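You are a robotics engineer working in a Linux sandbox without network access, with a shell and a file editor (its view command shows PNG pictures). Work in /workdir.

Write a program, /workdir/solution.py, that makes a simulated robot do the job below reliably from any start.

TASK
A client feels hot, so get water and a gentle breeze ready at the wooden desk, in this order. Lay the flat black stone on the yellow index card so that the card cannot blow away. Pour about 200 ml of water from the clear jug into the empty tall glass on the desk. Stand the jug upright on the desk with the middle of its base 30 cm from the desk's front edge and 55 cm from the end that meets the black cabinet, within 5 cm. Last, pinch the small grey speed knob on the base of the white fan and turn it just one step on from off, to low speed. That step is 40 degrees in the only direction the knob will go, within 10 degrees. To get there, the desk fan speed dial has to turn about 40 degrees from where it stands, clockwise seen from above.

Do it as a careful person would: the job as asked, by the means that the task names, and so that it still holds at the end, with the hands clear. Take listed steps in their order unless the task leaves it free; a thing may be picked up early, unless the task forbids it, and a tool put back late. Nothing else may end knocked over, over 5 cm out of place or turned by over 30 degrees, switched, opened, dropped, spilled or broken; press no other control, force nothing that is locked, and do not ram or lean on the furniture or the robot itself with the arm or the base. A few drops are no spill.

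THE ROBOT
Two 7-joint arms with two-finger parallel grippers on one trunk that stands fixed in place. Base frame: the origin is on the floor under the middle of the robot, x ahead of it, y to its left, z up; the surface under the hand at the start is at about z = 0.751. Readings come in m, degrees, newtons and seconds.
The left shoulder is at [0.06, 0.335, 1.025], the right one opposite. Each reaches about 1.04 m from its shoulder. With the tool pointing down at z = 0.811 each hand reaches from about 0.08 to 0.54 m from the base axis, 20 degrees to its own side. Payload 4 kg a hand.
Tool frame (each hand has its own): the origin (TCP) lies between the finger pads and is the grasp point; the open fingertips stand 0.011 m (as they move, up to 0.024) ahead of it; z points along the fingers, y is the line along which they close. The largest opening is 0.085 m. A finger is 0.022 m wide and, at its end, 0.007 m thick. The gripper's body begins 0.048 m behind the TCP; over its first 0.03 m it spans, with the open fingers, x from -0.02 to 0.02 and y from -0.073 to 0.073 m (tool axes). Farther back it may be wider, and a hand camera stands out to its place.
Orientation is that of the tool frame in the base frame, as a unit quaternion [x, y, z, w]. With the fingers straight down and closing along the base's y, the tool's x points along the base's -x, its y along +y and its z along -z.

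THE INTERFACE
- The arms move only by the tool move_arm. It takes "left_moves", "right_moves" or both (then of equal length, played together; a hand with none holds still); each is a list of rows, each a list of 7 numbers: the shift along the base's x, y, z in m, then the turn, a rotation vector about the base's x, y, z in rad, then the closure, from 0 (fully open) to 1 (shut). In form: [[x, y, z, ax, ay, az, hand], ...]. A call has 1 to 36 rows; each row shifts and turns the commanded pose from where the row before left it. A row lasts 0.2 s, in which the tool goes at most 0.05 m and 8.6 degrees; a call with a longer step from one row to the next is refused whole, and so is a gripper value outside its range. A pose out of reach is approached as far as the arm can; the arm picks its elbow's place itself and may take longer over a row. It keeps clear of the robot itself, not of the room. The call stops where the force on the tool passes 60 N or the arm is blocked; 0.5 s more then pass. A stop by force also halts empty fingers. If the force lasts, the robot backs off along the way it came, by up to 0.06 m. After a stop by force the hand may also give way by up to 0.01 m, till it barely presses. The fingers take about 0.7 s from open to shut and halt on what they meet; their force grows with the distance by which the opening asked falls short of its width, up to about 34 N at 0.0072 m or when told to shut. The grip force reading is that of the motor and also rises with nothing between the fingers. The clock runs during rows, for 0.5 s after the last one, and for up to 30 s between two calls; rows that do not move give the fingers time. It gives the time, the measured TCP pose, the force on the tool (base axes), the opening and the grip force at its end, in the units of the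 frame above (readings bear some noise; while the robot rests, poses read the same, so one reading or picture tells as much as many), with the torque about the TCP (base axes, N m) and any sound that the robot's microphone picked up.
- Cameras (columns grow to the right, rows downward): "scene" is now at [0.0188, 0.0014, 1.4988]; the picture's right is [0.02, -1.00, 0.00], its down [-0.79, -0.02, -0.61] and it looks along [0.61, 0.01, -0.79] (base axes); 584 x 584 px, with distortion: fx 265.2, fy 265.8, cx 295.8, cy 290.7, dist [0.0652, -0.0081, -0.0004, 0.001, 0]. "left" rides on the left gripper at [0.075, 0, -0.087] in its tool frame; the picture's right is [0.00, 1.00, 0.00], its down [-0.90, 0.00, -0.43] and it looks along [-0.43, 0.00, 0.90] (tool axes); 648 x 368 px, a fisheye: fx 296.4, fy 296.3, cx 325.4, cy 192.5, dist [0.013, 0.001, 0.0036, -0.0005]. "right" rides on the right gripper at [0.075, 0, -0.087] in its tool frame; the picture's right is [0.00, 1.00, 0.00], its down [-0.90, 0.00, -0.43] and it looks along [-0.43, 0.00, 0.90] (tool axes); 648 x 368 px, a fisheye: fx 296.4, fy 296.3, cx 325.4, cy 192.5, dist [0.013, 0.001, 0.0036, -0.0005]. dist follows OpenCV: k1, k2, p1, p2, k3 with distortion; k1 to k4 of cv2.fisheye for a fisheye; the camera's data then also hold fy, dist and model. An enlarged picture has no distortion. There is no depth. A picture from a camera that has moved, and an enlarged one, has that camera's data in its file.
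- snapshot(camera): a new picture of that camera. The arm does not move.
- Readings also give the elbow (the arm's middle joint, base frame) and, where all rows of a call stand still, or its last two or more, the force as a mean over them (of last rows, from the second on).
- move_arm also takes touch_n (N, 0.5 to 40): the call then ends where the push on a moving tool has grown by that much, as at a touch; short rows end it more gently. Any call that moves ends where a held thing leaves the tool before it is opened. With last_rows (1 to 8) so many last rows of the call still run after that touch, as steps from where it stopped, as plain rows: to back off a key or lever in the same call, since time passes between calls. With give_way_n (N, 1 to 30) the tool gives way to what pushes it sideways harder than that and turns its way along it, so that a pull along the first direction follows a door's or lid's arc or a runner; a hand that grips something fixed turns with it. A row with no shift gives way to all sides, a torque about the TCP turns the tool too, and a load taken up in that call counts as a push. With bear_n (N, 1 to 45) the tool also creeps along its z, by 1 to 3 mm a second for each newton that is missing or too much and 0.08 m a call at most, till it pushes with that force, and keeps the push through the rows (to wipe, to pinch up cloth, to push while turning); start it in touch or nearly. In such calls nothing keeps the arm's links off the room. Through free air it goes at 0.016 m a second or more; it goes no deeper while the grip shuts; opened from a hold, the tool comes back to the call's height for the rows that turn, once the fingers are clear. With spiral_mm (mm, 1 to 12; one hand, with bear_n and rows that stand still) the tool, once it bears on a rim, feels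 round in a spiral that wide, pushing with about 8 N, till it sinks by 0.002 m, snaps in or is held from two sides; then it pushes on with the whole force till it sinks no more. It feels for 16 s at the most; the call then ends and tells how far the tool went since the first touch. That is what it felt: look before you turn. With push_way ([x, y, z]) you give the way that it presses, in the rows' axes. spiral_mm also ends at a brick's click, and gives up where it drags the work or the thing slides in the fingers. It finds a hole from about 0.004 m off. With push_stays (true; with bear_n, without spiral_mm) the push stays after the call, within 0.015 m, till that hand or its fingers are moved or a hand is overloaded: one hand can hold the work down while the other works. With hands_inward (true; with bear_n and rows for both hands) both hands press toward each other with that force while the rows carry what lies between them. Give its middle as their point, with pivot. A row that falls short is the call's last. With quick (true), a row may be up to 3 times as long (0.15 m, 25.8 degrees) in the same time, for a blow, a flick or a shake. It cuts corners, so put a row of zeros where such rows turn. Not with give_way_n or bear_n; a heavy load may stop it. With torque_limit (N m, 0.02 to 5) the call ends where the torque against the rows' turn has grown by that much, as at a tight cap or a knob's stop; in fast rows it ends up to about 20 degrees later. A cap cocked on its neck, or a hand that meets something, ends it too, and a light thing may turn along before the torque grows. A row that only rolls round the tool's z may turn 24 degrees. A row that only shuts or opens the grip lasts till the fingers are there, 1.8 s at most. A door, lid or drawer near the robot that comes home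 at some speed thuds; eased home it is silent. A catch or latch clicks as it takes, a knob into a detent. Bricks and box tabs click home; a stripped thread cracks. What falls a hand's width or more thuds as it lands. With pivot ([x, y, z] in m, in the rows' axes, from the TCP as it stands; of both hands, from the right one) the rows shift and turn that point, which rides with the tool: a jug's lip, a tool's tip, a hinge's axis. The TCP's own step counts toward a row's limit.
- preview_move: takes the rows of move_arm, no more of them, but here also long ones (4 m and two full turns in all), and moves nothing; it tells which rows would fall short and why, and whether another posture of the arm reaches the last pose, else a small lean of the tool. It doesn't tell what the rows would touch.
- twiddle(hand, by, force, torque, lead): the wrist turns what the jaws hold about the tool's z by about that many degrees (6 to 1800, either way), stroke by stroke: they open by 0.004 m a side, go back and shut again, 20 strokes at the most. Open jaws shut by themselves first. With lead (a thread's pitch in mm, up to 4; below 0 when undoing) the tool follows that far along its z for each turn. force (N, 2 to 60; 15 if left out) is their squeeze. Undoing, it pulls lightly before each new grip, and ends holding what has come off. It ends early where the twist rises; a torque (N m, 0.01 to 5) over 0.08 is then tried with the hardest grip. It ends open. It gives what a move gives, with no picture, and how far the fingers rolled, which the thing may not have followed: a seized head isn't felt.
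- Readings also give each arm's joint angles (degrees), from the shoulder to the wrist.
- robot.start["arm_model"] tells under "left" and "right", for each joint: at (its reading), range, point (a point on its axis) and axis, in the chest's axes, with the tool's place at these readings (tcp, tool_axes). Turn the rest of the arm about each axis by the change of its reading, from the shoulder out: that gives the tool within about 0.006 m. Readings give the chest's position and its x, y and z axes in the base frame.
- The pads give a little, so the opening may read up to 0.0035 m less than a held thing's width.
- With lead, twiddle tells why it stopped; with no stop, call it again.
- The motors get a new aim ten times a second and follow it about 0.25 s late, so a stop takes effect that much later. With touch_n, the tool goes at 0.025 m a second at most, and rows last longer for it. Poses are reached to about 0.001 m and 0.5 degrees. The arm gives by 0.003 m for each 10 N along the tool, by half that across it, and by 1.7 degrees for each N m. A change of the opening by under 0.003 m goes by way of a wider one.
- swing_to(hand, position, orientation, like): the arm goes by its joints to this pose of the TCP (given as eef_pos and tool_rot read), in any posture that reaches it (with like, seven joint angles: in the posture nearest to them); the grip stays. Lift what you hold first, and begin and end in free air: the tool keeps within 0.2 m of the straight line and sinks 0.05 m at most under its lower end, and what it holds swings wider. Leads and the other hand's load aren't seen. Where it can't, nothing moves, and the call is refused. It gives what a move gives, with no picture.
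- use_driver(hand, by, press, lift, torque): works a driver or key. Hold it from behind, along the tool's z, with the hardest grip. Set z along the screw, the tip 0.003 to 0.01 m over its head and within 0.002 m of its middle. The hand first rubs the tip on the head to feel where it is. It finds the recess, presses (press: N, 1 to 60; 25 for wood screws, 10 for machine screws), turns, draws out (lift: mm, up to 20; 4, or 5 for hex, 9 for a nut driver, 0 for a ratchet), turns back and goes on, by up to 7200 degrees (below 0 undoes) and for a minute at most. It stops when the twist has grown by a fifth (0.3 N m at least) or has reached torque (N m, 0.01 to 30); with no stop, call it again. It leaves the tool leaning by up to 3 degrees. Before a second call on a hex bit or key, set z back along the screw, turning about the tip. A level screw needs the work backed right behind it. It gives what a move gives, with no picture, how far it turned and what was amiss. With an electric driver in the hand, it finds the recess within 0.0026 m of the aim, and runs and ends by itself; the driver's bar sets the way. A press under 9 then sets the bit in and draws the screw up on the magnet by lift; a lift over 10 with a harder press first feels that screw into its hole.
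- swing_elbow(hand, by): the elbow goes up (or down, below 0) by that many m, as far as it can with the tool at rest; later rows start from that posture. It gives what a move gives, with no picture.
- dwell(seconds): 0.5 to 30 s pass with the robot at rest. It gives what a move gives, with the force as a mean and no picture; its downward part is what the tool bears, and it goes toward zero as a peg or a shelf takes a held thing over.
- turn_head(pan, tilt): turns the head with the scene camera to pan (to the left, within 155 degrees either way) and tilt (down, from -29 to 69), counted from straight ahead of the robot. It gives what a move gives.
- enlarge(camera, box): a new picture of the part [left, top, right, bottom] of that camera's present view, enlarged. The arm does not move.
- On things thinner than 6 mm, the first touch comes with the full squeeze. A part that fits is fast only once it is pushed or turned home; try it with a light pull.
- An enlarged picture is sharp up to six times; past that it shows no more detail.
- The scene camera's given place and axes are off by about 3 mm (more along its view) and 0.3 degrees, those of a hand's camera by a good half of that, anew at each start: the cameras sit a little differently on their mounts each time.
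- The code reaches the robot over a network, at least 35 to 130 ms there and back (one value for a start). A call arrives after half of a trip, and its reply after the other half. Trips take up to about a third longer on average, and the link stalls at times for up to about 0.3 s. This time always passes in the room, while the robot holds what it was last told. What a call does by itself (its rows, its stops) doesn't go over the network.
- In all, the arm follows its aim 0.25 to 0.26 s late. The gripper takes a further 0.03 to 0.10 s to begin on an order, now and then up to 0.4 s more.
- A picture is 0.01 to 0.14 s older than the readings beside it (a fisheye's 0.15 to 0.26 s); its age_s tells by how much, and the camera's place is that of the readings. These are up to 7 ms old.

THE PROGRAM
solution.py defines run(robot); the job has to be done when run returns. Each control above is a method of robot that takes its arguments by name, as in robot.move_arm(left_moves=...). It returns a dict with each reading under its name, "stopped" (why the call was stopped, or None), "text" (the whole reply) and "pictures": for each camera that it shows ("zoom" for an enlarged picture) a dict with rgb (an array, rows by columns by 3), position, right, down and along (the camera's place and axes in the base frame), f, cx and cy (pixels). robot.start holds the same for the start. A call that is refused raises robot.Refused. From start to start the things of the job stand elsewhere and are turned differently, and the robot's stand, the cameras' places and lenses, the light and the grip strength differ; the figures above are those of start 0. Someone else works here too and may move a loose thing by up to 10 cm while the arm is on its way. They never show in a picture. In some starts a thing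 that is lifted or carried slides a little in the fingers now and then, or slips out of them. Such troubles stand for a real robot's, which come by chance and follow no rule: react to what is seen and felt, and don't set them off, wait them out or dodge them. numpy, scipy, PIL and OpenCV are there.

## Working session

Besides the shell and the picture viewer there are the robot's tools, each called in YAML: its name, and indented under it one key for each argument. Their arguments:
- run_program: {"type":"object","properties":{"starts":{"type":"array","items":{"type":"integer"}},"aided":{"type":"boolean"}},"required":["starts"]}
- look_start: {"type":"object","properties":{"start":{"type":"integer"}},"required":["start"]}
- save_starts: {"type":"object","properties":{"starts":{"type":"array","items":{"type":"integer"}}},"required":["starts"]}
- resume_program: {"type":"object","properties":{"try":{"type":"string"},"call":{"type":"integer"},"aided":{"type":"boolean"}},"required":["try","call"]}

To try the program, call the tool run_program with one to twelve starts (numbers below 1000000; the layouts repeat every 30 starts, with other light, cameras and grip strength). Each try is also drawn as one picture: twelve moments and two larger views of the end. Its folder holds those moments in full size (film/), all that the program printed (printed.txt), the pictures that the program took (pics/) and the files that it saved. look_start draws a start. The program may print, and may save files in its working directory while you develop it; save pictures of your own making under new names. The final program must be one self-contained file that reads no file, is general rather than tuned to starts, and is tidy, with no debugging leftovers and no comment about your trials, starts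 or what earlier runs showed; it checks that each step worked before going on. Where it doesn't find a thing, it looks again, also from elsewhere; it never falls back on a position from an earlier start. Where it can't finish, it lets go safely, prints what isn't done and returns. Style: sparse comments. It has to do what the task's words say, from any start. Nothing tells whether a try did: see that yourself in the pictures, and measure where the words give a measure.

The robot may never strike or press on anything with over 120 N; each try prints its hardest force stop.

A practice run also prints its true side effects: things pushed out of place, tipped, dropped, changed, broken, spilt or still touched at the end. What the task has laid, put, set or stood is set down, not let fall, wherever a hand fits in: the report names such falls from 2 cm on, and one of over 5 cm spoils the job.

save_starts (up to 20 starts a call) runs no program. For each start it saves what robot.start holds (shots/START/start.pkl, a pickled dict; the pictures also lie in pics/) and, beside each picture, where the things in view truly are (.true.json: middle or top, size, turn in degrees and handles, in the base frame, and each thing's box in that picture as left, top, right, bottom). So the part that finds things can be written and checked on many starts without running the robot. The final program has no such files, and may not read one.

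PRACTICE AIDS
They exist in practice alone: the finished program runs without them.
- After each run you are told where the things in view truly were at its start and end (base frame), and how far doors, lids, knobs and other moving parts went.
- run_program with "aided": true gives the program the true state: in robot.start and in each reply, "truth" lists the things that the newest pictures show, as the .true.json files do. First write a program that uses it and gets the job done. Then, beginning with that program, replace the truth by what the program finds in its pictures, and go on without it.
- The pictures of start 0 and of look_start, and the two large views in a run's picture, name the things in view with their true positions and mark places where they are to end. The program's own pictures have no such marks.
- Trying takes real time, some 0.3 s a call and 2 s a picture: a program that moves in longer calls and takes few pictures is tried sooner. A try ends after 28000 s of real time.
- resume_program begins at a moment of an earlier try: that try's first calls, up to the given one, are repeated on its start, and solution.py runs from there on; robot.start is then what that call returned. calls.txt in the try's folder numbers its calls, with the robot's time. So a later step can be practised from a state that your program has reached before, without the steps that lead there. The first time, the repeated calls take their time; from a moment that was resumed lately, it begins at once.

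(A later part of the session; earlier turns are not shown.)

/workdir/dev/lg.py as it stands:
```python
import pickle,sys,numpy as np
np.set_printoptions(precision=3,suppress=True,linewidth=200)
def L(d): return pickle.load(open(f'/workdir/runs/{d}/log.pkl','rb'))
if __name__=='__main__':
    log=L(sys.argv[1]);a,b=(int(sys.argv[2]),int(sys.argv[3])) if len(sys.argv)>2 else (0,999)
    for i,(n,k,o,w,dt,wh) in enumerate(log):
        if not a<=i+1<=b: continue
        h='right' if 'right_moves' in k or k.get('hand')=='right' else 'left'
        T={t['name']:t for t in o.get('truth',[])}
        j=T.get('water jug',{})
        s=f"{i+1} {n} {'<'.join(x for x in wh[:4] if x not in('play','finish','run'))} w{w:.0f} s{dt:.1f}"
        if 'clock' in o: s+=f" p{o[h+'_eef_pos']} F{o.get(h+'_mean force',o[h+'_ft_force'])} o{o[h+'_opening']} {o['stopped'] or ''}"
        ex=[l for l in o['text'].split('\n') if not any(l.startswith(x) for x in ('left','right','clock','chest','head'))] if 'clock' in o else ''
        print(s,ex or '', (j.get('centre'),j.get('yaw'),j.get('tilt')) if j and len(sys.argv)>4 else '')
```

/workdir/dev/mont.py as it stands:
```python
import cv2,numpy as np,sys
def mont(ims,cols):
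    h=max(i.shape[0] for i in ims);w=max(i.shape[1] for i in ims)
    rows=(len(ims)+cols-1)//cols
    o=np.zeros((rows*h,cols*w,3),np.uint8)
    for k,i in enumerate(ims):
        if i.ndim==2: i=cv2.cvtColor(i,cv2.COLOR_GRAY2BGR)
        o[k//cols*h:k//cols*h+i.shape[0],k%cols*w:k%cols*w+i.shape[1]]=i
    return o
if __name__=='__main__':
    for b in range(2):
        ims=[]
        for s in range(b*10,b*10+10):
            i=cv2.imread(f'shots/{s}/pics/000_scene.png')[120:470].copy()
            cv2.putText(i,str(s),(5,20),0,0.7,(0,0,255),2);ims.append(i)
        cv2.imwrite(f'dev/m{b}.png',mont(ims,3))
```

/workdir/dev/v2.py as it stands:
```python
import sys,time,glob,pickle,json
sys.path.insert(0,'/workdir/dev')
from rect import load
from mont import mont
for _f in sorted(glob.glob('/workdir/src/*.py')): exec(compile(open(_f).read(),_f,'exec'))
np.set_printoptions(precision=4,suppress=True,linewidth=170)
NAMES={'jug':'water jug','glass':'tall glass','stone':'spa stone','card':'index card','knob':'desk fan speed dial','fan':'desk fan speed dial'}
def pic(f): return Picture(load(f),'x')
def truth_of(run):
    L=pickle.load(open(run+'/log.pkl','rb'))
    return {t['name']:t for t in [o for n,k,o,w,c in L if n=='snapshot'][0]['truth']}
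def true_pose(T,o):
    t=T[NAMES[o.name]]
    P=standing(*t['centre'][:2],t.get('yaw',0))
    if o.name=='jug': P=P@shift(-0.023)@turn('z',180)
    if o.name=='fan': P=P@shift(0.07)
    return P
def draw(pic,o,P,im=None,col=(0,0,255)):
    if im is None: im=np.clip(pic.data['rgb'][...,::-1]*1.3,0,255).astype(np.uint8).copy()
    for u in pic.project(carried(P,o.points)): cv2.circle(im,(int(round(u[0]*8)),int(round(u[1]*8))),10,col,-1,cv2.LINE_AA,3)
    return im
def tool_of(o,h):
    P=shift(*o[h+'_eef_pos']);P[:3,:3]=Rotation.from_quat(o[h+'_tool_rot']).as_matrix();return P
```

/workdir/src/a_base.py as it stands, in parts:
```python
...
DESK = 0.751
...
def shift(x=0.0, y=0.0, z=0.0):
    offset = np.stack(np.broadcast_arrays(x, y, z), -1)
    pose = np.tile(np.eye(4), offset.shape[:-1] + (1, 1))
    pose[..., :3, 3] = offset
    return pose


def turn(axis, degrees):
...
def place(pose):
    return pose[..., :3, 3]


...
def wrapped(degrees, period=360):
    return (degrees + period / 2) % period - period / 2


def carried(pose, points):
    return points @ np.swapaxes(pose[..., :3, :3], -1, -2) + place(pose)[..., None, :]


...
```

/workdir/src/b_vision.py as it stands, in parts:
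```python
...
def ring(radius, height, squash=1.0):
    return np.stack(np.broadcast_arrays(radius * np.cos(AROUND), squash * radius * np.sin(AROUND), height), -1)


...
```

View /tmp/m.png

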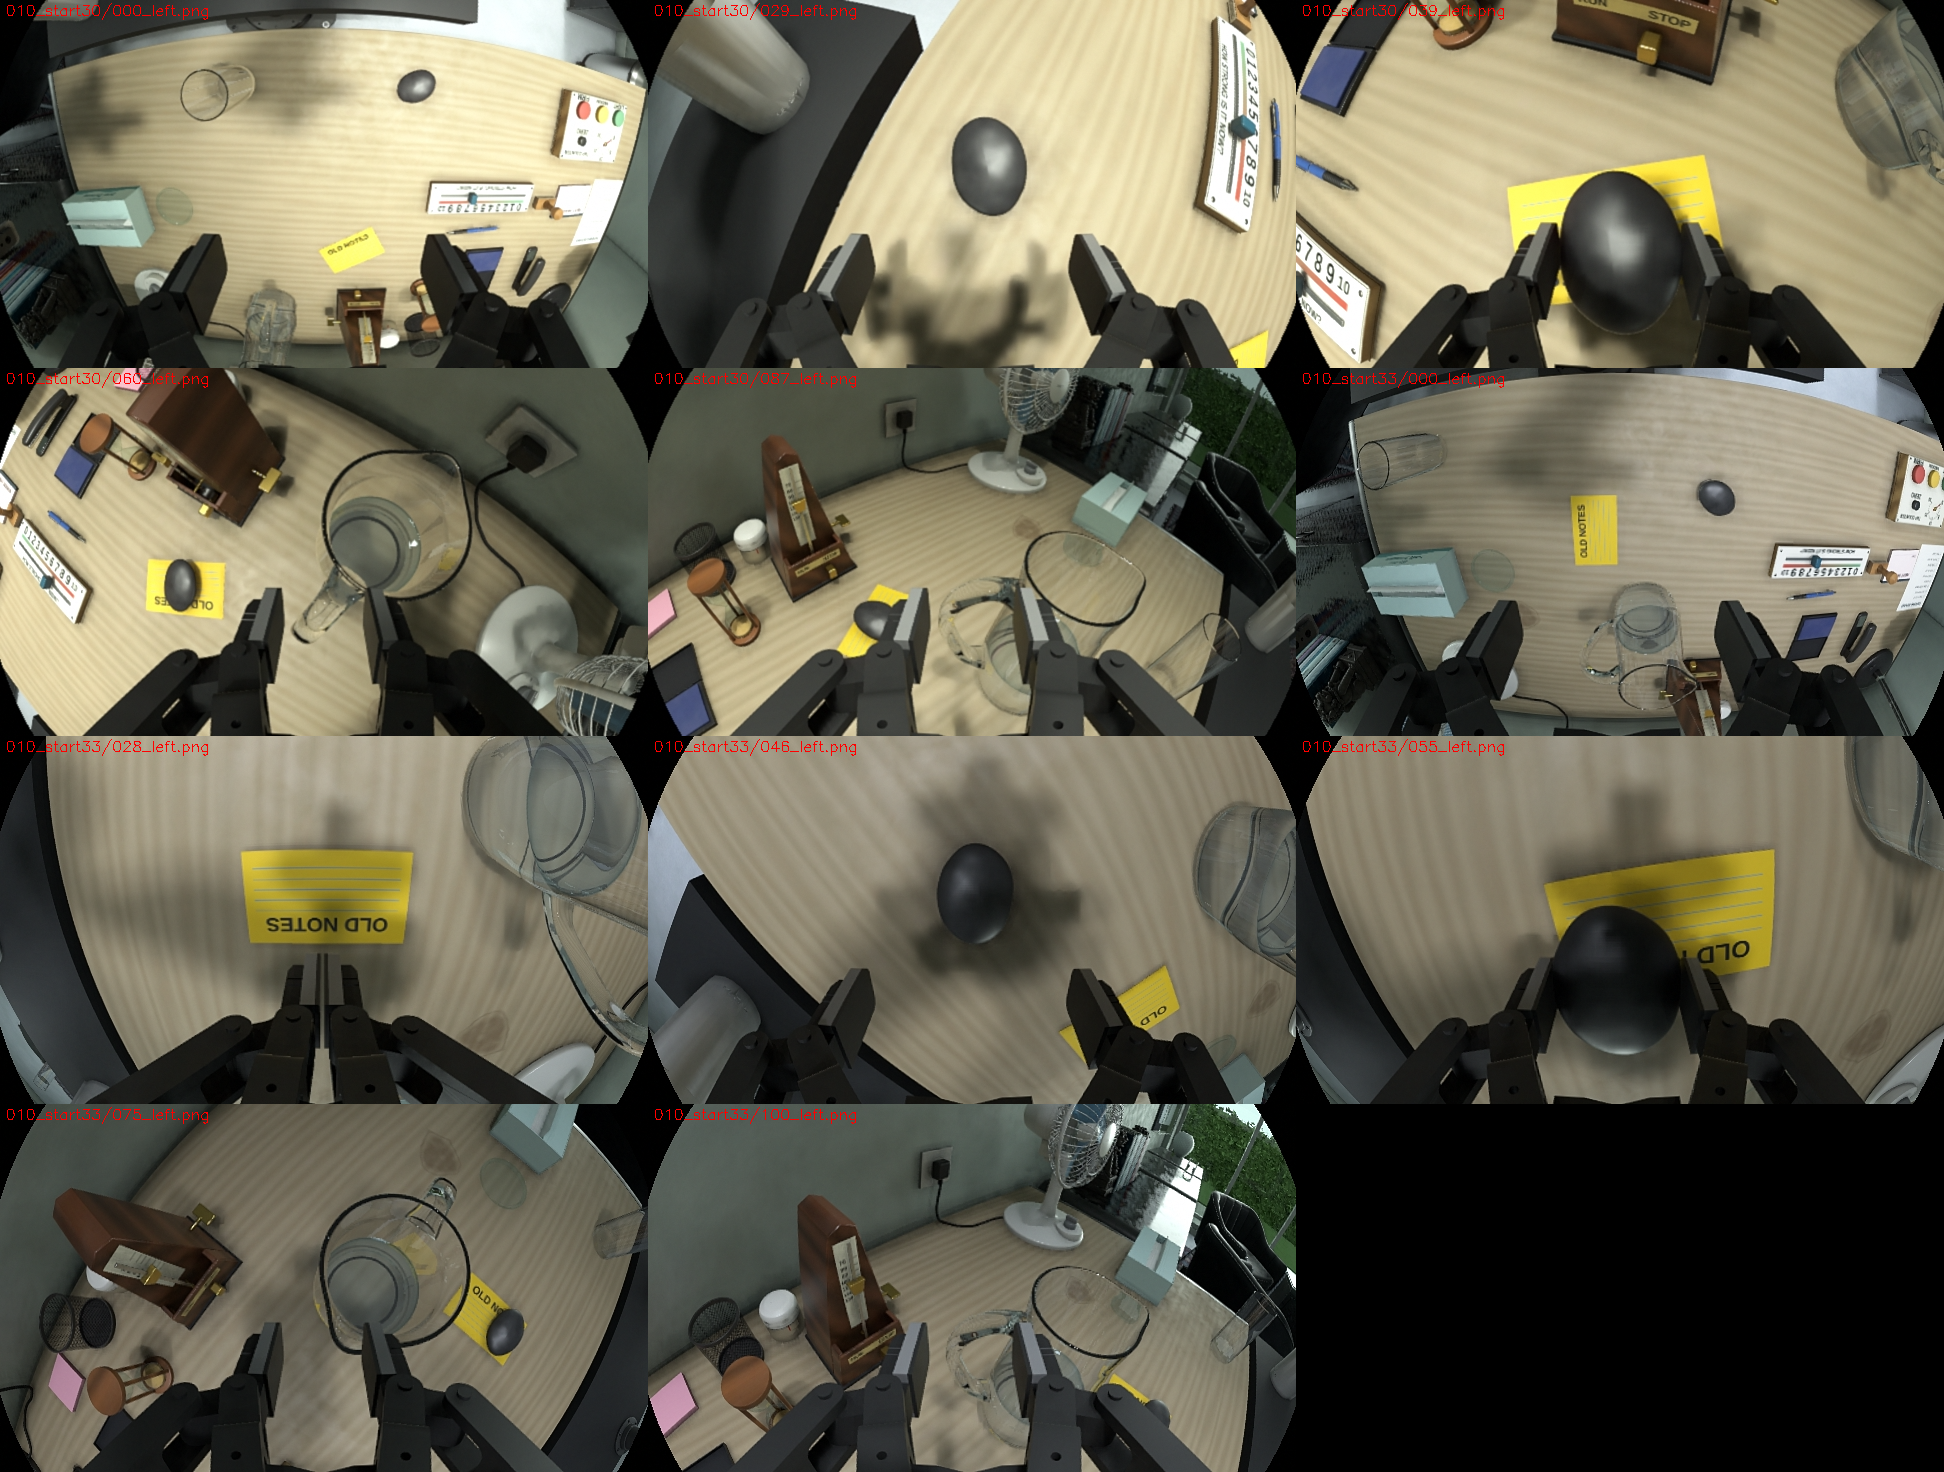

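```bash
cd /workdir/dev; cat > inhand.py <<'EOF'
from lg import *
from v2 import *
from scipy.optimize import least_squares
def jug_true(j):
    c=np.array(j['centre']);d=np.array(j['handles'][0])-c
    def res(v):
        R=Rotation.from_rotvec(v).as_matrix()
        return np.r_[(R@[-0.081,0,0.029]-d)/0.001,(np.degrees(np.arccos(np.clip(R[2,2],-1,1)))-j['tilt'])/0.5,wrapped(np.degrees(np.arctan2(-R[1,0],-R[0,0]))-j['yaw'])/0.5]
    R0=(turn('z',j['yaw']+180.)@turn('y',float(j['tilt'])))[:3,:3]
    best=min((least_squares(res,Rotation.from_matrix(R0@turn('x',a)[:3,:3]).as_rotvec()) for a in (-8.,8.)),key=lambda r:r.cost)
    P=np.eye(4);P[:3,:3]=Rotation.from_rotvec(best.x).as_matrix();P[:3,3]=c-P[:3,:3]@[-0.023,0,0.105]
    return P,best.cost
def tool(o,h='left'):
    P=shift(*o[h+'_eef_pos']);P[:3,:3]=Rotation.from_quat(o[h+'_tool_rot']).as_matrix();return P
if __name__=='__main__':
  for d in sys.argv[1:]:
    log=L(d);print(d);H0=None
    for i,(n,k,o,w,dt,wh) in enumerate(log):
        rows=k.get('left_moves')
        if rows is None: continue
        if rows[-1][6]!=1 or o['left_opening']>0.04: H0=None;continue
        j={t['name']:t for t in o['truth']}.get('water jug')
        if j is None: continue
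        J,c=jug_true(j);T=tool(o);H=inv(T)@J
        if H0 is None: H0=H
        if 'dose' in wh and i%2: continue
        rv=Rotation.from_matrix(H[:3,:3]@H0[:3,:3].T).as_rotvec(degrees=True)
        low=carried(J,ring(0.058,0))[:,2].min()-DESK
        print(f" {i+1:3d} {wh[2]:10s} o{o['left_opening']*1000:.1f} tool-rot",rv.round(),'tcp in jug',(place(inv(H))*1000).round(),'lean fwd/side',np.degrees(np.arcsin([-J[2,0],J[2,1]])).round(),f'foot {low*1000:.0f}',f'F{o["left_ft_force"][2]}','T',(T[:3,:3].T@o['left_ft_torque']).round(2),f'g{o["left_gripper_force"]}')
EOF
python inhand.py 010_start{30,33,35,37,38,41}
```

```text
010_start30
  50 pinch      o8.6 tool-rot [0. 0. 0.] tcp in jug [-25.  36. 192.] lean fwd/side [ 0. -0.] foot -0 F1.0 T [-0.14 -0.05 -0.13] g31.6
  51 take       o7.3 tool-rot [-0. -0.  0.] tcp in jug [-30.  34. 203.] lean fwd/side [0. 0.] foot -0 F2.2 T [ 0.03 -0.01 -0.18] g31.3
  52 take       o7.7 tool-rot [ 3. -0.  5.] tcp in jug [-30.  35. 203.] lean fwd/side [-2. -2.] foot 29 F-14.5 T [ 0.66 -0.02  0.37] g32.0
  53 carry      o7.7 tool-rot [3. 1. 6.] tcp in jug [-29.  37. 202.] lean fwd/side [-3. -1.] foot 31 F-15.0 T [ 0.6  -0.06  0.33] g31.4
  54 carry      o7.9 tool-rot [6. 2. 6.] tcp in jug [-31.  36. 209.] lean fwd/side [-1.  1.] foot 24 F-14.9 T [ 0.58 -0.02  0.33] g32.1
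  55 set_down   o7.9 tool-rot [7. 2. 6.] tcp in jug [-30.  37. 209.] lean fwd/side [-1.  1.] foot -0 F-14.7 T [ 0.57 -0.07  0.31] g31.9
  56 set_down   o5.8 tool-rot [ 2.  2. -0.] tcp in jug [-28.  35. 209.] lean fwd/side [-1.  2.] foot 0 F-11.4 T [ 0.09 -0.3  -0.02] g31.1
  57 set_down   o5.8 tool-rot [ 2.  2. -0.] tcp in jug [-29.  36. 210.] lean fwd/side [-1.  2.] foot -1 F-5.4 T [-0.07 -0.38  0.  ] g31.1
  58 set_down   o5.8 tool-rot [ 2.  2. -0.] tcp in jug [-29.  36. 210.] lean fwd/side [-1.  2.] foot -1 F0.2 T [-0.04 -0.4  -0.01] g31.6
  73 pinch      o15.1 tool-rot [0. 0. 0.] tcp in jug [-102.    6.  130.] lean fwd/side [ 0. -0.] foot -0 F-0.2 T [ 0.03 -0.04  0.15] g31.6
  74 take       o15.8 tool-rot [ 1. -1.  1.] tcp in jug [-102.    6.  130.] lean fwd/side [ 3. -1.] foot 0 F-11.7 T [0.27 0.02 0.73] g31.5
  75 take       o24.3 tool-rot [ 1. -4. 15.] tcp in jug [-101.    7.  136.] lean fwd/side [ 1. -3.] foot 32 F-15.8 T [0.39 0.19 1.34] g31.6
  76 fill       o24.3 tool-rot [ 2. -2. 14.] tcp in jug [-101.    7.  136.] lean fwd/side [25. -1.] foot 55 F-15.4 T [0.31 0.11 0.86] g29.3
  78 fill       o17.6 tool-rot [-0. -1. -2.] tcp in jug [-102.    7.  136.] lean fwd/side [45.  1.] foot 75 F-15.0 T [0.14 0.05 0.37] g28.7
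  79 fill       o16.8 tool-rot [-0. -1. -4.] tcp in jug [-102.    6.  137.] lean fwd/side [53.  2.] foot 80 F-15.5 T [0.03 0.03 0.17] g29.2
  85 dose       o14.8 tool-rot [ 1. -2. -9.] tcp in jug [-102.    5.  138.] lean fwd/side [62. -0.] foot 87 F-14.3 T [-0.01  0.02 -0.14] g31.9
  91 dose       o14.8 tool-rot [ 2. -2. -9.] tcp in jug [-102.    6.  138.] lean fwd/side [67. -0.] foot 98 F-16.2 T [-0.01  0.05 -0.28] g32.3
  97 dose       o14.5 tool-rot [ 1. -0. -9.] tcp in jug [-102.    6.  138.] lean fwd/side [72.  0.] foot 115 F-13.3 T [-0.05  0.05 -0.32] g31.6
  99 dose       o14.8 tool-rot [ 1. -0. -8.] tcp in jug [-102.    6.  137.] lean fwd/side [73.  0.] foot 116 F-12.8 T [-0.04  0.02 -0.3 ] g32.2
 101 dose       o14.8 tool-rot [ 1. -0. -8.] tcp in jug [-102.    6.  137.] lean fwd/side [65.  1.] foot 97 F-13.2 T [ 0.02  0.05 -0.15] g32.0
 103 fill       o14.8 tool-rot [ 2.  1. -8.] tcp in jug [-102.    7.  137.] lean fwd/side [49.  5.] foot 81 F-12.5 T [ 0.06 -0.06  0.2 ] g31.2
 104 fill       o14.8 tool-rot [ 1. -2. -7.] tcp in jug [-102.    6.  138.] lean fwd/side [41.  2.] foot 76 F-13.2 T [0.1 0.  0.3] g31.7
 105 fill       o17.6 tool-rot [ 2. -4.  1.] tcp in jug [-102.    6.  137.] lean fwd/side [14. -3.] foot 74 F-13.2 T [0.35 0.07 0.97] g31.3
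 106 carry      o22.4 tool-rot [ 5. -4. 12.] tcp in jug [-101.    8.  135.] lean fwd/side [ 0. -4.] foot 35 F-13.3 T [0.38 0.1  1.15] g29.9
 107 set_down   o22.8 tool-rot [ 5. -4. 11.] tcp in jug [-101.    8.  135.] lean fwd/side [-1. -4.] foot -0 F-11.6 T [0.32 0.09 1.04] g29.6
 108 set_down   o18.4 tool-rot [-2. -1.  3.] tcp in jug [-101.    9.  134.] lean fwd/side [ 1. -1.] foot 1 F-8.1 T [0.02 0.08 0.44] g28.4
 109 set_down   o17.9 tool-rot [-3. -0.  4.] tcp in jug [-102.    8.  133.] lean fwd/side [1. 1.] foot -0 F-6.5 T [0.05 0.12 0.43] g28.4
 110 set_down   o17.9 tool-rot [-2. -1.  3.] tcp in jug [-102.    8.  133.] lean fwd/side [ 0. -1.] foot -0 F-4.7 T [0.02 0.11 0.34] g28.9
 111 set_down   o17.6 tool-rot [-3. -1.  3.] tcp in jug [-103.    9.  133.] lean fwd/side [ 0. -0.] foot -0 F-1.7 T [-0.04  0.06  0.25] g27.9
010_start33
  62 pinch      o6.9 tool-rot [0. 0. 0.] tcp in jug [ 27. -37. 191.] lean fwd/side [ 0. -0.] foot -0 F2.3 T [-0.41 -0.7  -0.2 ] g39.0
  63 take       o6.2 tool-rot [-3. -2. -0.] tcp in jug [ 28. -30. 193.] lean fwd/side [-1.  3.] foot -0 F-14.2 T [ 0.54 -0.15  0.26] g38.6
  64 take       o6.7 tool-rot [1. 1. 2.] tcp in jug [ 27. -37. 192.] lean fwd/side [4. 5.] foot 43 F-14.7 T [ 0.77 -0.21  0.43] g38.6
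  65 carry      o6.9 tool-rot [1. 0. 3.] tcp in jug [ 28. -37. 191.] lean fwd/side [2. 4.] foot 41 F-15.6 T [ 0.83 -0.23  0.49] g38.6
  66 carry      o6.9 tool-rot [ 2. -0.  3.] tcp in jug [ 28. -37. 191.] lean fwd/side [3. 4.] foot 44 F-15.2 T [ 0.83 -0.14  0.46] g38.8
  67 set_down   o6.9 tool-rot [2. 0. 3.] tcp in jug [ 28. -38. 191.] lean fwd/side [3. 4.] foot -0 F-10.9 T [ 0.74 -0.09  0.4 ] g38.5
  68 set_down   o6.4 tool-rot [1. 0. 1.] tcp in jug [ 27. -38. 191.] lean fwd/side [-0. -1.] foot 0 F-8.5 T [ 0.   -0.19 -0.06] g38.6
  69 set_down   o6.4 tool-rot [0. 0. 1.] tcp in jug [ 28. -36. 192.] lean fwd/side [ 0. -0.] foot -0 F-3.3 T [-0.12 -0.34 -0.06] g38.3
  84 pinch      o14.6 tool-rot [0. 0. 0.] tcp in jug [-102.   -0.  131.] lean fwd/side [0. 0.] foot -0 F0.0 T [ 0.02  0.03 -0.04] g39.3
  85 take       o15.2 tool-rot [0. 1. 1.] tcp in jug [-101.    0.  131.] lean fwd/side [2. 0.] foot 0 F-11.9 T [ 0.28 -0.05  0.79] g38.6
  86 take       o27.1 tool-rot [12. -7. 24.] tcp in jug [-101.   -1.  132.] lean fwd/side [15. -8.] foot 5 F-13.6 T [0.26 0.01 1.03] g38.3
  87 fill       o19.9 tool-rot [11. -8. 12.] tcp in jug [-101.   -1.  130.] lean fwd/side [27. -7.] foot 57 F-15.2 T [0.3  0.06 0.86] g38.6
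  89 fill       o15.0 tool-rot [ 9. -7.  0.] tcp in jug [-102.   -1.  129.] lean fwd/side [51. -1.] foot 81 F-15.4 T [0.08 0.   0.29] g38.0
  90 fill       o15.0 tool-rot [ 9. -9. -1.] tcp in jug [-102.   -1.  130.] lean fwd/side [59. -0.] foot 90 F-15.2 T [-0.01  0.03  0.06] g38.8
  93 dose       o15.0 tool-rot [  9. -10.  -1.] tcp in jug [-102.   -1.  129.] lean fwd/side [62. -0.] foot 81 F-15.9 T [-0.04  0.01  0.02] g39.2
  99 dose       o15.0 tool-rot [ 9. -9. -1.] tcp in jug [-102.   -1.  130.] lean fwd/side [66. -0.] foot 98 F-15.6 T [-0.02 -0.   -0.1 ] g38.8
 105 dose       o15.0 tool-rot [  9. -10.  -1.] tcp in jug [-102.   -1.  130.] lean fwd/side [71. -0.] foot 114 F-14.2 T [-0.07  0.05 -0.18] g38.4
 112 fill       o15.0 tool-rot [ 9. -9. -1.] tcp in jug [-102.   -1.  129.] lean fwd/side [59. -0.] foot 88 F-12.5 T [-0.01 -0.03  0.07] g38.6
 113 fill       o15.0 tool-rot [  9. -10.  -1.] tcp in jug [-102.   -1.  129.] lean fwd/side [51. -3.] foot 81 F-13.0 T [ 0.07 -0.06  0.24] g39.2
 114 fill       o15.7 tool-rot [10. -9.  2.] tcp in jug [-102.   -1.  130.] lean fwd/side [18. -8.] foot 73 F-13.4 T [ 0.31 -0.    0.9 ] g38.3
 115 carry      o17.7 tool-rot [11. -9.  9.] tcp in jug [-101.   -1.  129.] lean fwd/side [ -1. -11.] foot 39 F-12.5 T [0.44 0.06 1.17] g39.1
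 116 set_down   o17.7 tool-rot [11. -9.  9.] tcp in jug [-101.   -1.  129.] lean fwd/side [ -1. -11.] foot -2 F-12.1 T [0.39 0.02 1.17] g38.8
 117 set_down   o14.8 tool-rot [ 7. -8.  2.] tcp in jug [-102.   -1.  128.] lean fwd/side [ 2. -9.] foot -1 F-3.8 T [-0.21  0.15 -0.06] g39.1
010_start35
  49 pinch      o8.3 tool-rot [0. 0. 0.] tcp in jug [  8.  43. 191.] lean fwd/side [0. 0.] foot -0 F0.6 T [ 0.22 -0.12  0.29] g30.1
  50 take       o7.9 tool-rot [-1.  1. -1.] tcp in jug [  8.  44. 191.] lean fwd/side [0. 3.] foot -1 F-14.3 T [-0.54 -0.11 -0.29] g29.5
  51 take       o9.3 tool-rot [-4.  2. -4.] tcp in jug [  8.  46. 192.] lean fwd/side [ 3. -1.] foot 39 F-15.9 T [-0.71 -0.08 -0.37] g29.6
  52 carry      o9.3 tool-rot [-6.  2. -5.] tcp in jug [  9.  46. 193.] lean fwd/side [ 3. -0.] foot 40 F-15.0 T [-0.66 -0.2  -0.37] g30.4
  53 carry      o9.3 tool-rot [-5.  2. -5.] tcp in jug [  9.  46. 194.] lean fwd/side [ 3. -1.] foot 40 F-14.8 T [-0.64 -0.17 -0.37] g29.6
  54 set_down   o9.3 tool-rot [-5.  2. -4.] tcp in jug [  9.  44. 195.] lean fwd/side [ 2. -2.] foot 0 F-11.9 T [-0.71 -0.22 -0.36] g30.2
  55 set_down   o7.3 tool-rot [-3.  3.  2.] tcp in jug [  8.  46. 194.] lean fwd/side [2. 2.] foot -1 F-9.4 T [ 0.01 -0.4   0.11] g29.9
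  56 set_down   o7.3 tool-rot [-3.  3.  1.] tcp in jug [  8.  46. 194.] lean fwd/side [2. 2.] foot -1 F-5.7 T [ 0.22 -0.48  0.24] g29.5
  57 set_down   o7.3 tool-rot [-2.  3.  2.] tcp in jug [  8.  45. 195.] lean fwd/side [3. 1.] foot -1 F1.5 T [ 0.16 -0.44  0.23] g29.6
  72 pinch      o15.0 tool-rot [0. 0. 0.] tcp in jug [-101.    1.  130.] lean fwd/side [ 0. -0.] foot -0 F-0.6 T [ 0.02  0.1  -0.22] g29.9
  73 take       o15.3 tool-rot [1. 0. 1.] tcp in jug [-102.    1.  130.] lean fwd/side [ 2. -0.] foot 0 F-10.7 T [ 0.17 -0.01  0.65] g29.6
  74 take       o24.1 tool-rot [ 8. -5. 18.] tcp in jug [-101.    0.  133.] lean fwd/side [ 8. -5.] foot 22 F-15.7 T [0.39 0.1  1.24] g29.9
  75 fill       o23.7 tool-rot [ 9. -5. 17.] tcp in jug [-101.    0.  133.] lean fwd/side [31. -5.] foot 48 F-14.5 T [0.3  0.09 0.7 ] g29.6
  77 fill       o14.7 tool-rot [ 6. -6. -5.] tcp in jug [-102.    1.  137.] lean fwd/side [45. -1.] foot 75 F-14.5 T [ 0.12 -0.02  0.41] g29.7
  78 fill       o14.7 tool-rot [ 6. -6. -7.] tcp in jug [-103.    1.  137.] lean fwd/side [52.  0.] foot 80 F-15.6 T [ 0.05 -0.05  0.18] g30.5
  81 dose       o14.2 tool-rot [ 6. -7. -8.] tcp in jug [-103.    1.  137.] lean fwd/side [61.  0.] foot 80 F-15.0 T [ 0.01  0.03 -0.06] g29.9
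  87 dose       o14.2 tool-rot [ 6. -8. -8.] tcp in jug [-103.    0.  137.] lean fwd/side [66.  0.] foot 94 F-16.2 T [-0.1   0.01 -0.17] g29.6
  93 dose       o14.8 tool-rot [ 6. -6. -8.] tcp in jug [-103.    1.  137.] lean fwd/side [71.  1.] foot 111 F-13.2 T [-0.09 -0.02 -0.27] g29.4
 102 fill       o14.5 tool-rot [ 6. -7. -8.] tcp in jug [-103.    0.  137.] lean fwd/side [52.  1.] foot 82 F-12.6 T [-0.03  0.01  0.06] g29.8
 103 fill       o14.7 tool-rot [ 6. -6. -7.] tcp in jug [-103.    1.  137.] lean fwd/side [44. -0.] foot 77 F-12.8 T [ 0.08 -0.02  0.38] g29.5
 104 fill       o17.6 tool-rot [ 9. -8.  1.] tcp in jug [-102.    1.  137.] lean fwd/side [17. -7.] foot 67 F-13.1 T [0.31 0.   0.83] g30.1
 105 carry      o21.3 tool-rot [ 10. -10.   9.] tcp in jug [-102.    2.  137.] lean fwd/side [ -0. -11.] foot 31 F-12.6 T [0.39 0.08 1.15] g29.7
 106 set_down   o21.5 tool-rot [ 12. -12.  11.] tcp in jug [-103.   -4.  136.] lean fwd/side [  2. -14.] foot -2 F-11.6 T [0.33 0.13 1.07] g29.9
 107 set_down   o16.7 tool-rot [  8. -12.   0.] tcp in jug [-103.   -5.  136.] lean fwd/side [  3. -14.] foot -2 F-7.4 T [0.01 0.05 0.46] g29.8
 108 set_down   o16.7 tool-rot [  8. -12.  -1.] tcp in jug [-103.   -4.  136.] lean fwd/side [  2. -14.] foot -2 F-3.2 T [-0.05  0.03  0.41] g30.4
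010_start37
  49 pinch      o8.6 tool-rot [0. 0. 0.] tcp in jug [-28.  34. 191.] lean fwd/side [ 0. -0.] foot -0 F-0.7 T [ 0.18 -0.11  0.46] g44.8
  50 take       o8.6 tool-rot [-1.  0. -1.] tcp in jug [-28.  35. 191.] lean fwd/side [1. 2.] foot -0 F-12.2 T [-0.09 -0.18 -0.03] g44.9
  51 take       o8.6 tool-rot [-1. -0. -2.] tcp in jug [-27.  35. 191.] lean fwd/side [-4. -5.] foot 41 F-14.6 T [-0.72 -0.1  -0.43] g45.0
  52 carry      o8.6 tool-rot [-1.  1. -1.] tcp in jug [-28.  34. 192.] lean fwd/side [-3. -6.] foot 43 F-15.4 T [-0.72 -0.12 -0.45] g45.0
  53 set_down   o8.6 tool-rot [-1.  0. -1.] tcp in jug [-28.  34. 191.] lean fwd/side [-4. -6.] foot -1 F-15.1 T [-0.81 -0.04 -0.48] g45.1
  54 set_down   o8.3 tool-rot [-1. -0. -1.] tcp in jug [-28.  35. 191.] lean fwd/side [0. 1.] foot -0 F-10.6 T [-0.13 -0.02  0.05] g45.0
  55 set_down   o8.3 tool-rot [-1. -0. -1.] tcp in jug [-28.  36. 191.] lean fwd/side [0. 1.] foot -0 F-8.1 T [-0.11 -0.05  0.09] g44.6
  56 set_down   o8.3 tool-rot [-1.  0. -1.] tcp in jug [-27.  34. 191.] lean fwd/side [0. 0.] foot 1 F-1.4 T [ 0.05 -0.12  0.23] g44.8
  71 pinch      o14.8 tool-rot [0. 0. 0.] tcp in jug [-101.   -1.  129.] lean fwd/side [0. 0.] foot -0 F0.6 T [-0.12 -0.   -0.33] g44.6
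  72 take       o14.8 tool-rot [ 0. -0.  1.] tcp in jug [-102.    0.  130.] lean fwd/side [ 2. -0.] foot -0 F-10.3 T [0.09 0.01 0.36] g44.5
  73 take       o17.9 tool-rot [ 4. -1. 10.] tcp in jug [-102.   -0.  129.] lean fwd/side [-2. -1.] foot 117 F-14.7 T [0.54 0.02 1.41] g45.1
  74 fill       o17.9 tool-rot [ 5. -1.  9.] tcp in jug [-101.   -1.  129.] lean fwd/side [23. -1.] foot 122 F-15.0 T [ 0.37 -0.    0.97] g45.2
  76 fill       o15.0 tool-rot [ 4. -0.  2.] tcp in jug [-102.   -2.  128.] lean fwd/side [51.  1.] foot 117 F-14.7 T [ 0.03 -0.03  0.27] g45.1
  77 fill       o15.0 tool-rot [ 4. -1.  1.] tcp in jug [-102.   -1.  128.] lean fwd/side [60.  1.] foot 120 F-13.5 T [ 0.01 -0.    0.09] g44.9
  83 dose       o15.0 tool-rot [ 4. -1.  1.] tcp in jug [-102.   -1.  128.] lean fwd/side [65. -0.] foot 122 F-16.4 T [-0.02  0.01 -0.05] g44.7
  89 dose       o15.0 tool-rot [ 4. -1.  1.] tcp in jug [-102.   -2.  128.] lean fwd/side [70.  0.] foot 119 F-14.6 T [-0.12 -0.02 -0.12] g44.7
  98 fill       o15.0 tool-rot [ 4. -2.  1.] tcp in jug [-102.   -2.  128.] lean fwd/side [60.  1.] foot 120 F-14.0 T [-0.03 -0.04  0.08] g44.1
  99 fill       o15.0 tool-rot [ 4. -2.  1.] tcp in jug [-102.   -1.  128.] lean fwd/side [51.  1.] foot 120 F-13.8 T [ 0.04 -0.05  0.28] g44.5
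 100 fill       o15.0 tool-rot [3. 0. 2.] tcp in jug [-102.   -2.  128.] lean fwd/side [16.  0.] foot 134 F-12.3 T [ 0.3  -0.05  0.96] g44.9
 101 carry      o16.9 tool-rot [ 4. -1.  8.] tcp in jug [-102.   -2.  129.] lean fwd/side [-4. -1.] foot 119 F-12.9 T [ 0.4  -0.01  1.19] g44.8
 102 set_down   o16.9 tool-rot [ 5. -2.  8.] tcp in jug [-101.   -1.  127.] lean fwd/side [-3. -2.] foot -1 F-11.1 T [0.4  0.11 1.17] g44.7
 103 set_down   o15.1 tool-rot [ 0. -0.  3.] tcp in jug [-101.   -1.  127.] lean fwd/side [ 0. -0.] foot -0 F-1.2 T [-0.3  -0.12 -0.73] g44.8
010_start38
  51 pinch      o14.9 tool-rot [0. 0. 0.] tcp in jug [-101.    3.  129.] lean fwd/side [0. 0.] foot -0 F0.6 T [ 0.05  0.07 -0.18] g30.1
  52 take       o16.0 tool-rot [6. 2. 1.] tcp in jug [-102.    4.  130.] lean fwd/side [4. 2.] foot -1 F-11.3 T [0.44 0.12 0.72] g29.2
  53 take       o23.0 tool-rot [ 7. -6. 18.] tcp in jug [-101.    4.  131.] lean fwd/side [ 7. -6.] foot 25 F-16.1 T [0.41 0.14 1.27] g29.7
  54 fill       o23.3 tool-rot [  6. -10.  19.] tcp in jug [-100.    4.  131.] lean fwd/side [30. -3.] foot 44 F-14.3 T [0.23 0.12 0.82] g30.0
  55 fill       o23.3 tool-rot [ 7. -6. 18.] tcp in jug [-100.    4.  131.] lean fwd/side [32. -4.] foot 50 F-16.1 T [0.28 0.12 0.72] g29.6
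  57 fill       o14.7 tool-rot [ 4. -9. -4.] tcp in jug [-102.    4.  135.] lean fwd/side [46. -2.] foot 77 F-15.3 T [0.09 0.03 0.41] g29.9
  58 fill       o14.6 tool-rot [ 3. -7. -5.] tcp in jug [-102.    4.  135.] lean fwd/side [53.  1.] foot 81 F-16.1 T [0.1  0.03 0.18] g30.0
  61 dose       o14.6 tool-rot [ 3. -8. -6.] tcp in jug [-102.    4.  135.] lean fwd/side [60.  1.] foot 80 F-15.1 T [ 0.04  0.02 -0.04] g30.4
  67 dose       o14.6 tool-rot [ 3. -7. -6.] tcp in jug [-102.    4.  135.] lean fwd/side [65.  1.] foot 92 F-15.3 T [-0.03  0.01 -0.15] g30.0
  73 dose       o14.6 tool-rot [ 3. -6. -6.] tcp in jug [-102.    5.  134.] lean fwd/side [70.  2.] foot 108 F-14.3 T [ 0.02  0.05 -0.25] g30.2
  82 fill       o14.6 tool-rot [ 4. -9. -8.] tcp in jug [-103.    3.  137.] lean fwd/side [52.  0.] foot 80 F-13.5 T [ 0.04 -0.03  0.17] g29.6
  83 fill       o14.6 tool-rot [ 3. -6. -7.] tcp in jug [-102.    4.  138.] lean fwd/side [43. -0.] foot 76 F-13.0 T [0.12 0.   0.32] g30.0
  84 fill       o17.6 tool-rot [ 7. -9.  2.] tcp in jug [-102.    3.  137.] lean fwd/side [17. -8.] foot 67 F-12.5 T [0.34 0.06 0.96] g29.4
  85 carry      o21.6 tool-rot [  8. -12.  11.] tcp in jug [-101.    1.  137.] lean fwd/side [  1. -13.] foot 25 F-12.5 T [0.4  0.11 1.15] g29.6
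  86 set_down   o21.6 tool-rot [  9. -12.  11.] tcp in jug [-102.    2.  136.] lean fwd/side [  1. -13.] foot -1 F-14.2 T [0.35 0.07 1.2 ] g29.7
  87 set_down   o16.9 tool-rot [  5. -13.   2.] tcp in jug [-102.    1.  136.] lean fwd/side [  3. -14.] foot -2 F-6.8 T [-0.    0.03  0.51] g29.6
  88 set_down   o16.4 tool-rot [  5. -14.   2.] tcp in jug [-102.    2.  135.] lean fwd/side [  3. -14.] foot -2 F-3.3 T [0.02 0.01 0.47] g29.5
010_start41
  49 pinch      o9.0 tool-rot [0. 0. 0.] tcp in jug [ 26.  37. 197.] lean fwd/side [-0. -0.] foot -0 F0.6 T [ 0.48 -0.12  0.14] g40.6
  50 take       o8.1 tool-rot [-1.  1. -1.] tcp in jug [ 26.  38. 197.] lean fwd/side [-1.  4.] foot -0 F-15.4 T [-0.42 -0.14 -0.47] g40.7
  51 take       o9.0 tool-rot [-4.  2. -2.] tcp in jug [ 27.  37. 198.] lean fwd/side [ 3. -3.] foot 44 F-15.0 T [-0.59 -0.15 -0.61] g41.3
  52 carry      o9.0 tool-rot [-4.  3. -3.] tcp in jug [ 26.  38. 199.] lean fwd/side [ 4. -2.] foot 42 F-14.7 T [-0.58 -0.23 -0.54] g40.3
  53 set_down   o9.0 tool-rot [-4.  2. -3.] tcp in jug [ 27.  37. 199.] lean fwd/side [ 4. -2.] foot -0 F-10.3 T [-0.59 -0.13 -0.6 ] g40.8
  54 set_down   o7.5 tool-rot [-3.  3.  1.] tcp in jug [ 26.  38. 199.] lean fwd/side [2. 1.] foot 0 F-6.3 T [-0.01 -0.45  0.1 ] g40.4
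  55 set_down   o7.5 tool-rot [-3.  3.  1.] tcp in jug [ 26.  38. 198.] lean fwd/side [2. 1.] foot 0 F-2.7 T [ 0.03 -0.5   0.14] g41.0
  70 pinch      o14.7 tool-rot [0. 0. 0.] tcp in jug [-102.   -0.  130.] lean fwd/side [0. 0.] foot -0 F0.1 T [ 0.11  0.1  -0.19] g41.4
  71 take       o15.4 tool-rot [ 0. -0.  1.] tcp in jug [-102.    0.  131.] lean fwd/side [ 2. -0.] foot 0 F-11.2 T [ 0.27 -0.01  0.73] g40.9
  72 take       o20.1 tool-rot [ 6. -2. 11.] tcp in jug [-102.   -1.  132.] lean fwd/side [ 0. -2.] foot 41 F-16.1 T [ 0.49 -0.01  1.38] g40.3
  73 fill       o20.1 tool-rot [ 7. -3. 11.] tcp in jug [-101.   -1.  132.] lean fwd/side [25. -3.] foot 58 F-15.8 T [0.32 0.   0.87] g41.4
  75 fill       o14.8 tool-rot [ 5. -5. -1.] tcp in jug [-102.   -1.  131.] lean fwd/side [49. -1.] foot 78 F-14.9 T [ 0.12 -0.04  0.32] g40.4
  76 fill       o14.8 tool-rot [ 5. -4. -2.] tcp in jug [-102.   -2.  132.] lean fwd/side [57.  0.] foot 85 F-13.9 T [ 0.04 -0.04  0.18] g40.4
  79 dose       o14.8 tool-rot [ 5. -3. -1.] tcp in jug [-102.   -1.  131.] lean fwd/side [61. -0.] foot 81 F-14.3 T [0.01 0.01 0.05] g40.8
  85 dose       o14.8 tool-rot [ 5. -3. -2.] tcp in jug [-103.   -1.  131.] lean fwd/side [66. -0.] foot 98 F-15.2 T [-0.04  0.   -0.11] g40.7
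  91 dose       o14.8 tool-rot [ 5. -3. -2.] tcp in jug [-103.   -1.  131.] lean fwd/side [70. -0.] foot 114 F-14.8 T [-0.05  0.04 -0.17] g40.8
 100 fill       o14.8 tool-rot [ 5. -2. -2.] tcp in jug [-102.   -1.  131.] lean fwd/side [57.  2.] foot 86 F-12.3 T [ 0.01 -0.02  0.11] g41.2
 101 fill       o14.8 tool-rot [ 5. -3. -2.] tcp in jug [-102.   -1.  132.] lean fwd/side [48.  0.] foot 80 F-13.0 T [ 0.1  -0.04  0.29] g40.5
 102 fill       o15.1 tool-rot [ 6. -5.  1.] tcp in jug [-102.   -1.  131.] lean fwd/side [15. -4.] foot 76 F-12.7 T [ 0.36 -0.06  0.95] g40.6
 103 carry      o17.3 tool-rot [ 8. -5.  7.] tcp in jug [-102.   -1.  131.] lean fwd/side [-3. -6.] foot 44 F-13.1 T [ 0.47 -0.    1.23] g40.8
 104 set_down   o17.3 tool-rot [ 8. -5.  7.] tcp in jug [-102.   -1.  131.] lean fwd/side [-4. -6.] foot -1 F-10.8 T [0.38 0.11 1.11] g40.8
 105 set_down   o14.7 tool-rot [ 2. -3. -0.] tcp in jug [-102.   -1.  131.] lean fwd/side [-0. -3.] foot -1 F-5.4 T [-0.17  0.16  0.26] g40.9
 106 set_down   o14.7 tool-rot [-2. -1.  2.] tcp in jug [-102.   -1.  130.] lean fwd/side [0. 0.] foot -0 F-2.9 T [-0.09  0.12  0.2 ] g40.4
```

```bash
cd /workdir/dev; cat > pourfit.py <<'EOF'
import numpy as np
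rng=np.random.default_rng(0)
def sim(ctl,k,p,onset):
    st=dict(V=0.,tilt=58.)
    def adv(T,to=None):
        a=st['tilt'];vs=[]
        for t in np.arange(0,T,0.05):
            if to is not None: st['tilt']=a+(to-a)*min(1,max(0,(t-0.25))/max(T-0.5,0.1))
            h=max(30*(st['tilt']-onset)-st['V'],0);st['V']+=0.05*k*50*(h/50)**p;vs.append(st['V'])
        if to is not None: st['tilt']=to
        return np.mean(vs)
    def go(t): adv(0.9+abs(t-st['tilt'])*0.25,t+rng.normal(0,0.15))
    def weigh(s): v=adv(s);adv(0.6);return v+rng.normal(0,16/np.sqrt(s))
    n=ctl(go,weigh);return st['V'],n
def make(lag,gain,stop,minstep,dw,base):
    def ctl(go,weigh):
        full=weigh(base);tilt=59+rng.uniform(-1,1);step=2.5;poured=0;n=0
        for _ in range(3):
            while poured<stop:
                tilt+=step;go(tilt);n+=1
                before,poured=poured,weigh(dw)-full
                step=np.clip(gain*(200-poured-lag*max(poured-before,0))/30,minstep,2.5)
            go(tilt-8);poured=weigh(10)-full
            if poured>184: break
            step=(200-poured)/30*gain
        return n
    return ctl
for name,c in dict(old=make(0.3,1,190,0.1,3,10),a=make(0.5,0.6,190,0.1,3,15),b=make(0.5,0.6,192,0.1,4,15),c=make(0.6,0.7,190,0.1,4,15),d=make(0.5,0.5,190,0.1,4,20),e=make(0.6,0.6,188,0.1,5,20)).items():
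    print(name,end=' ')
    for k,p in ((0.33,1),(0.35,1.5),(0.25,1.5),(0.5,1.5)):
        r=np.array([sim(c,k,p,rng.uniform(64.5,66.5)) for _ in range(150)]);print(f'| {r[:,0].mean():.0f}±{r[:,0].std():.1f} [{r[:,0].min():.0f},{r[:,0].max():.0f}] n{r[:,1].mean():.1f}',end=' ')
    print()
EOF
python pourfit.py
```

```text
old | 218±11.6 [188,251] n6.4 | 213±10.3 [186,240] n6.5 | 216±11.8 [185,249] n6.6 | 210±11.1 [183,246] n6.5 
a | 202±8.6 [183,228] n7.5 | 201±8.0 [177,223] n7.9 | 202±7.7 [181,223] n7.6 | 201±8.9 [178,225] n8.0 
b | 200±8.4 [182,224] n8.0 | 202±7.9 [183,222] n8.2 | 202±7.9 [183,227] n7.8 | 200±8.3 [179,224] n8.2 
c | 202±9.0 [179,224] n7.8 | 200±7.2 [183,217] n7.9 | 202±9.1 [179,230] n7.7 | 201±8.6 [176,223] n8.1 
d | 198±7.1 [180,217] n8.4 | 199±7.4 [179,215] n8.7 | 199±6.6 [183,223] n8.4 | 199±7.4 [179,221] n8.8 
e | 199±8.2 [178,224] n8.3 | 200±7.2 [179,218] n8.4 | 198±7.0 [179,214] n8.1 | 198±7.4 [180,220] n8.4 
```

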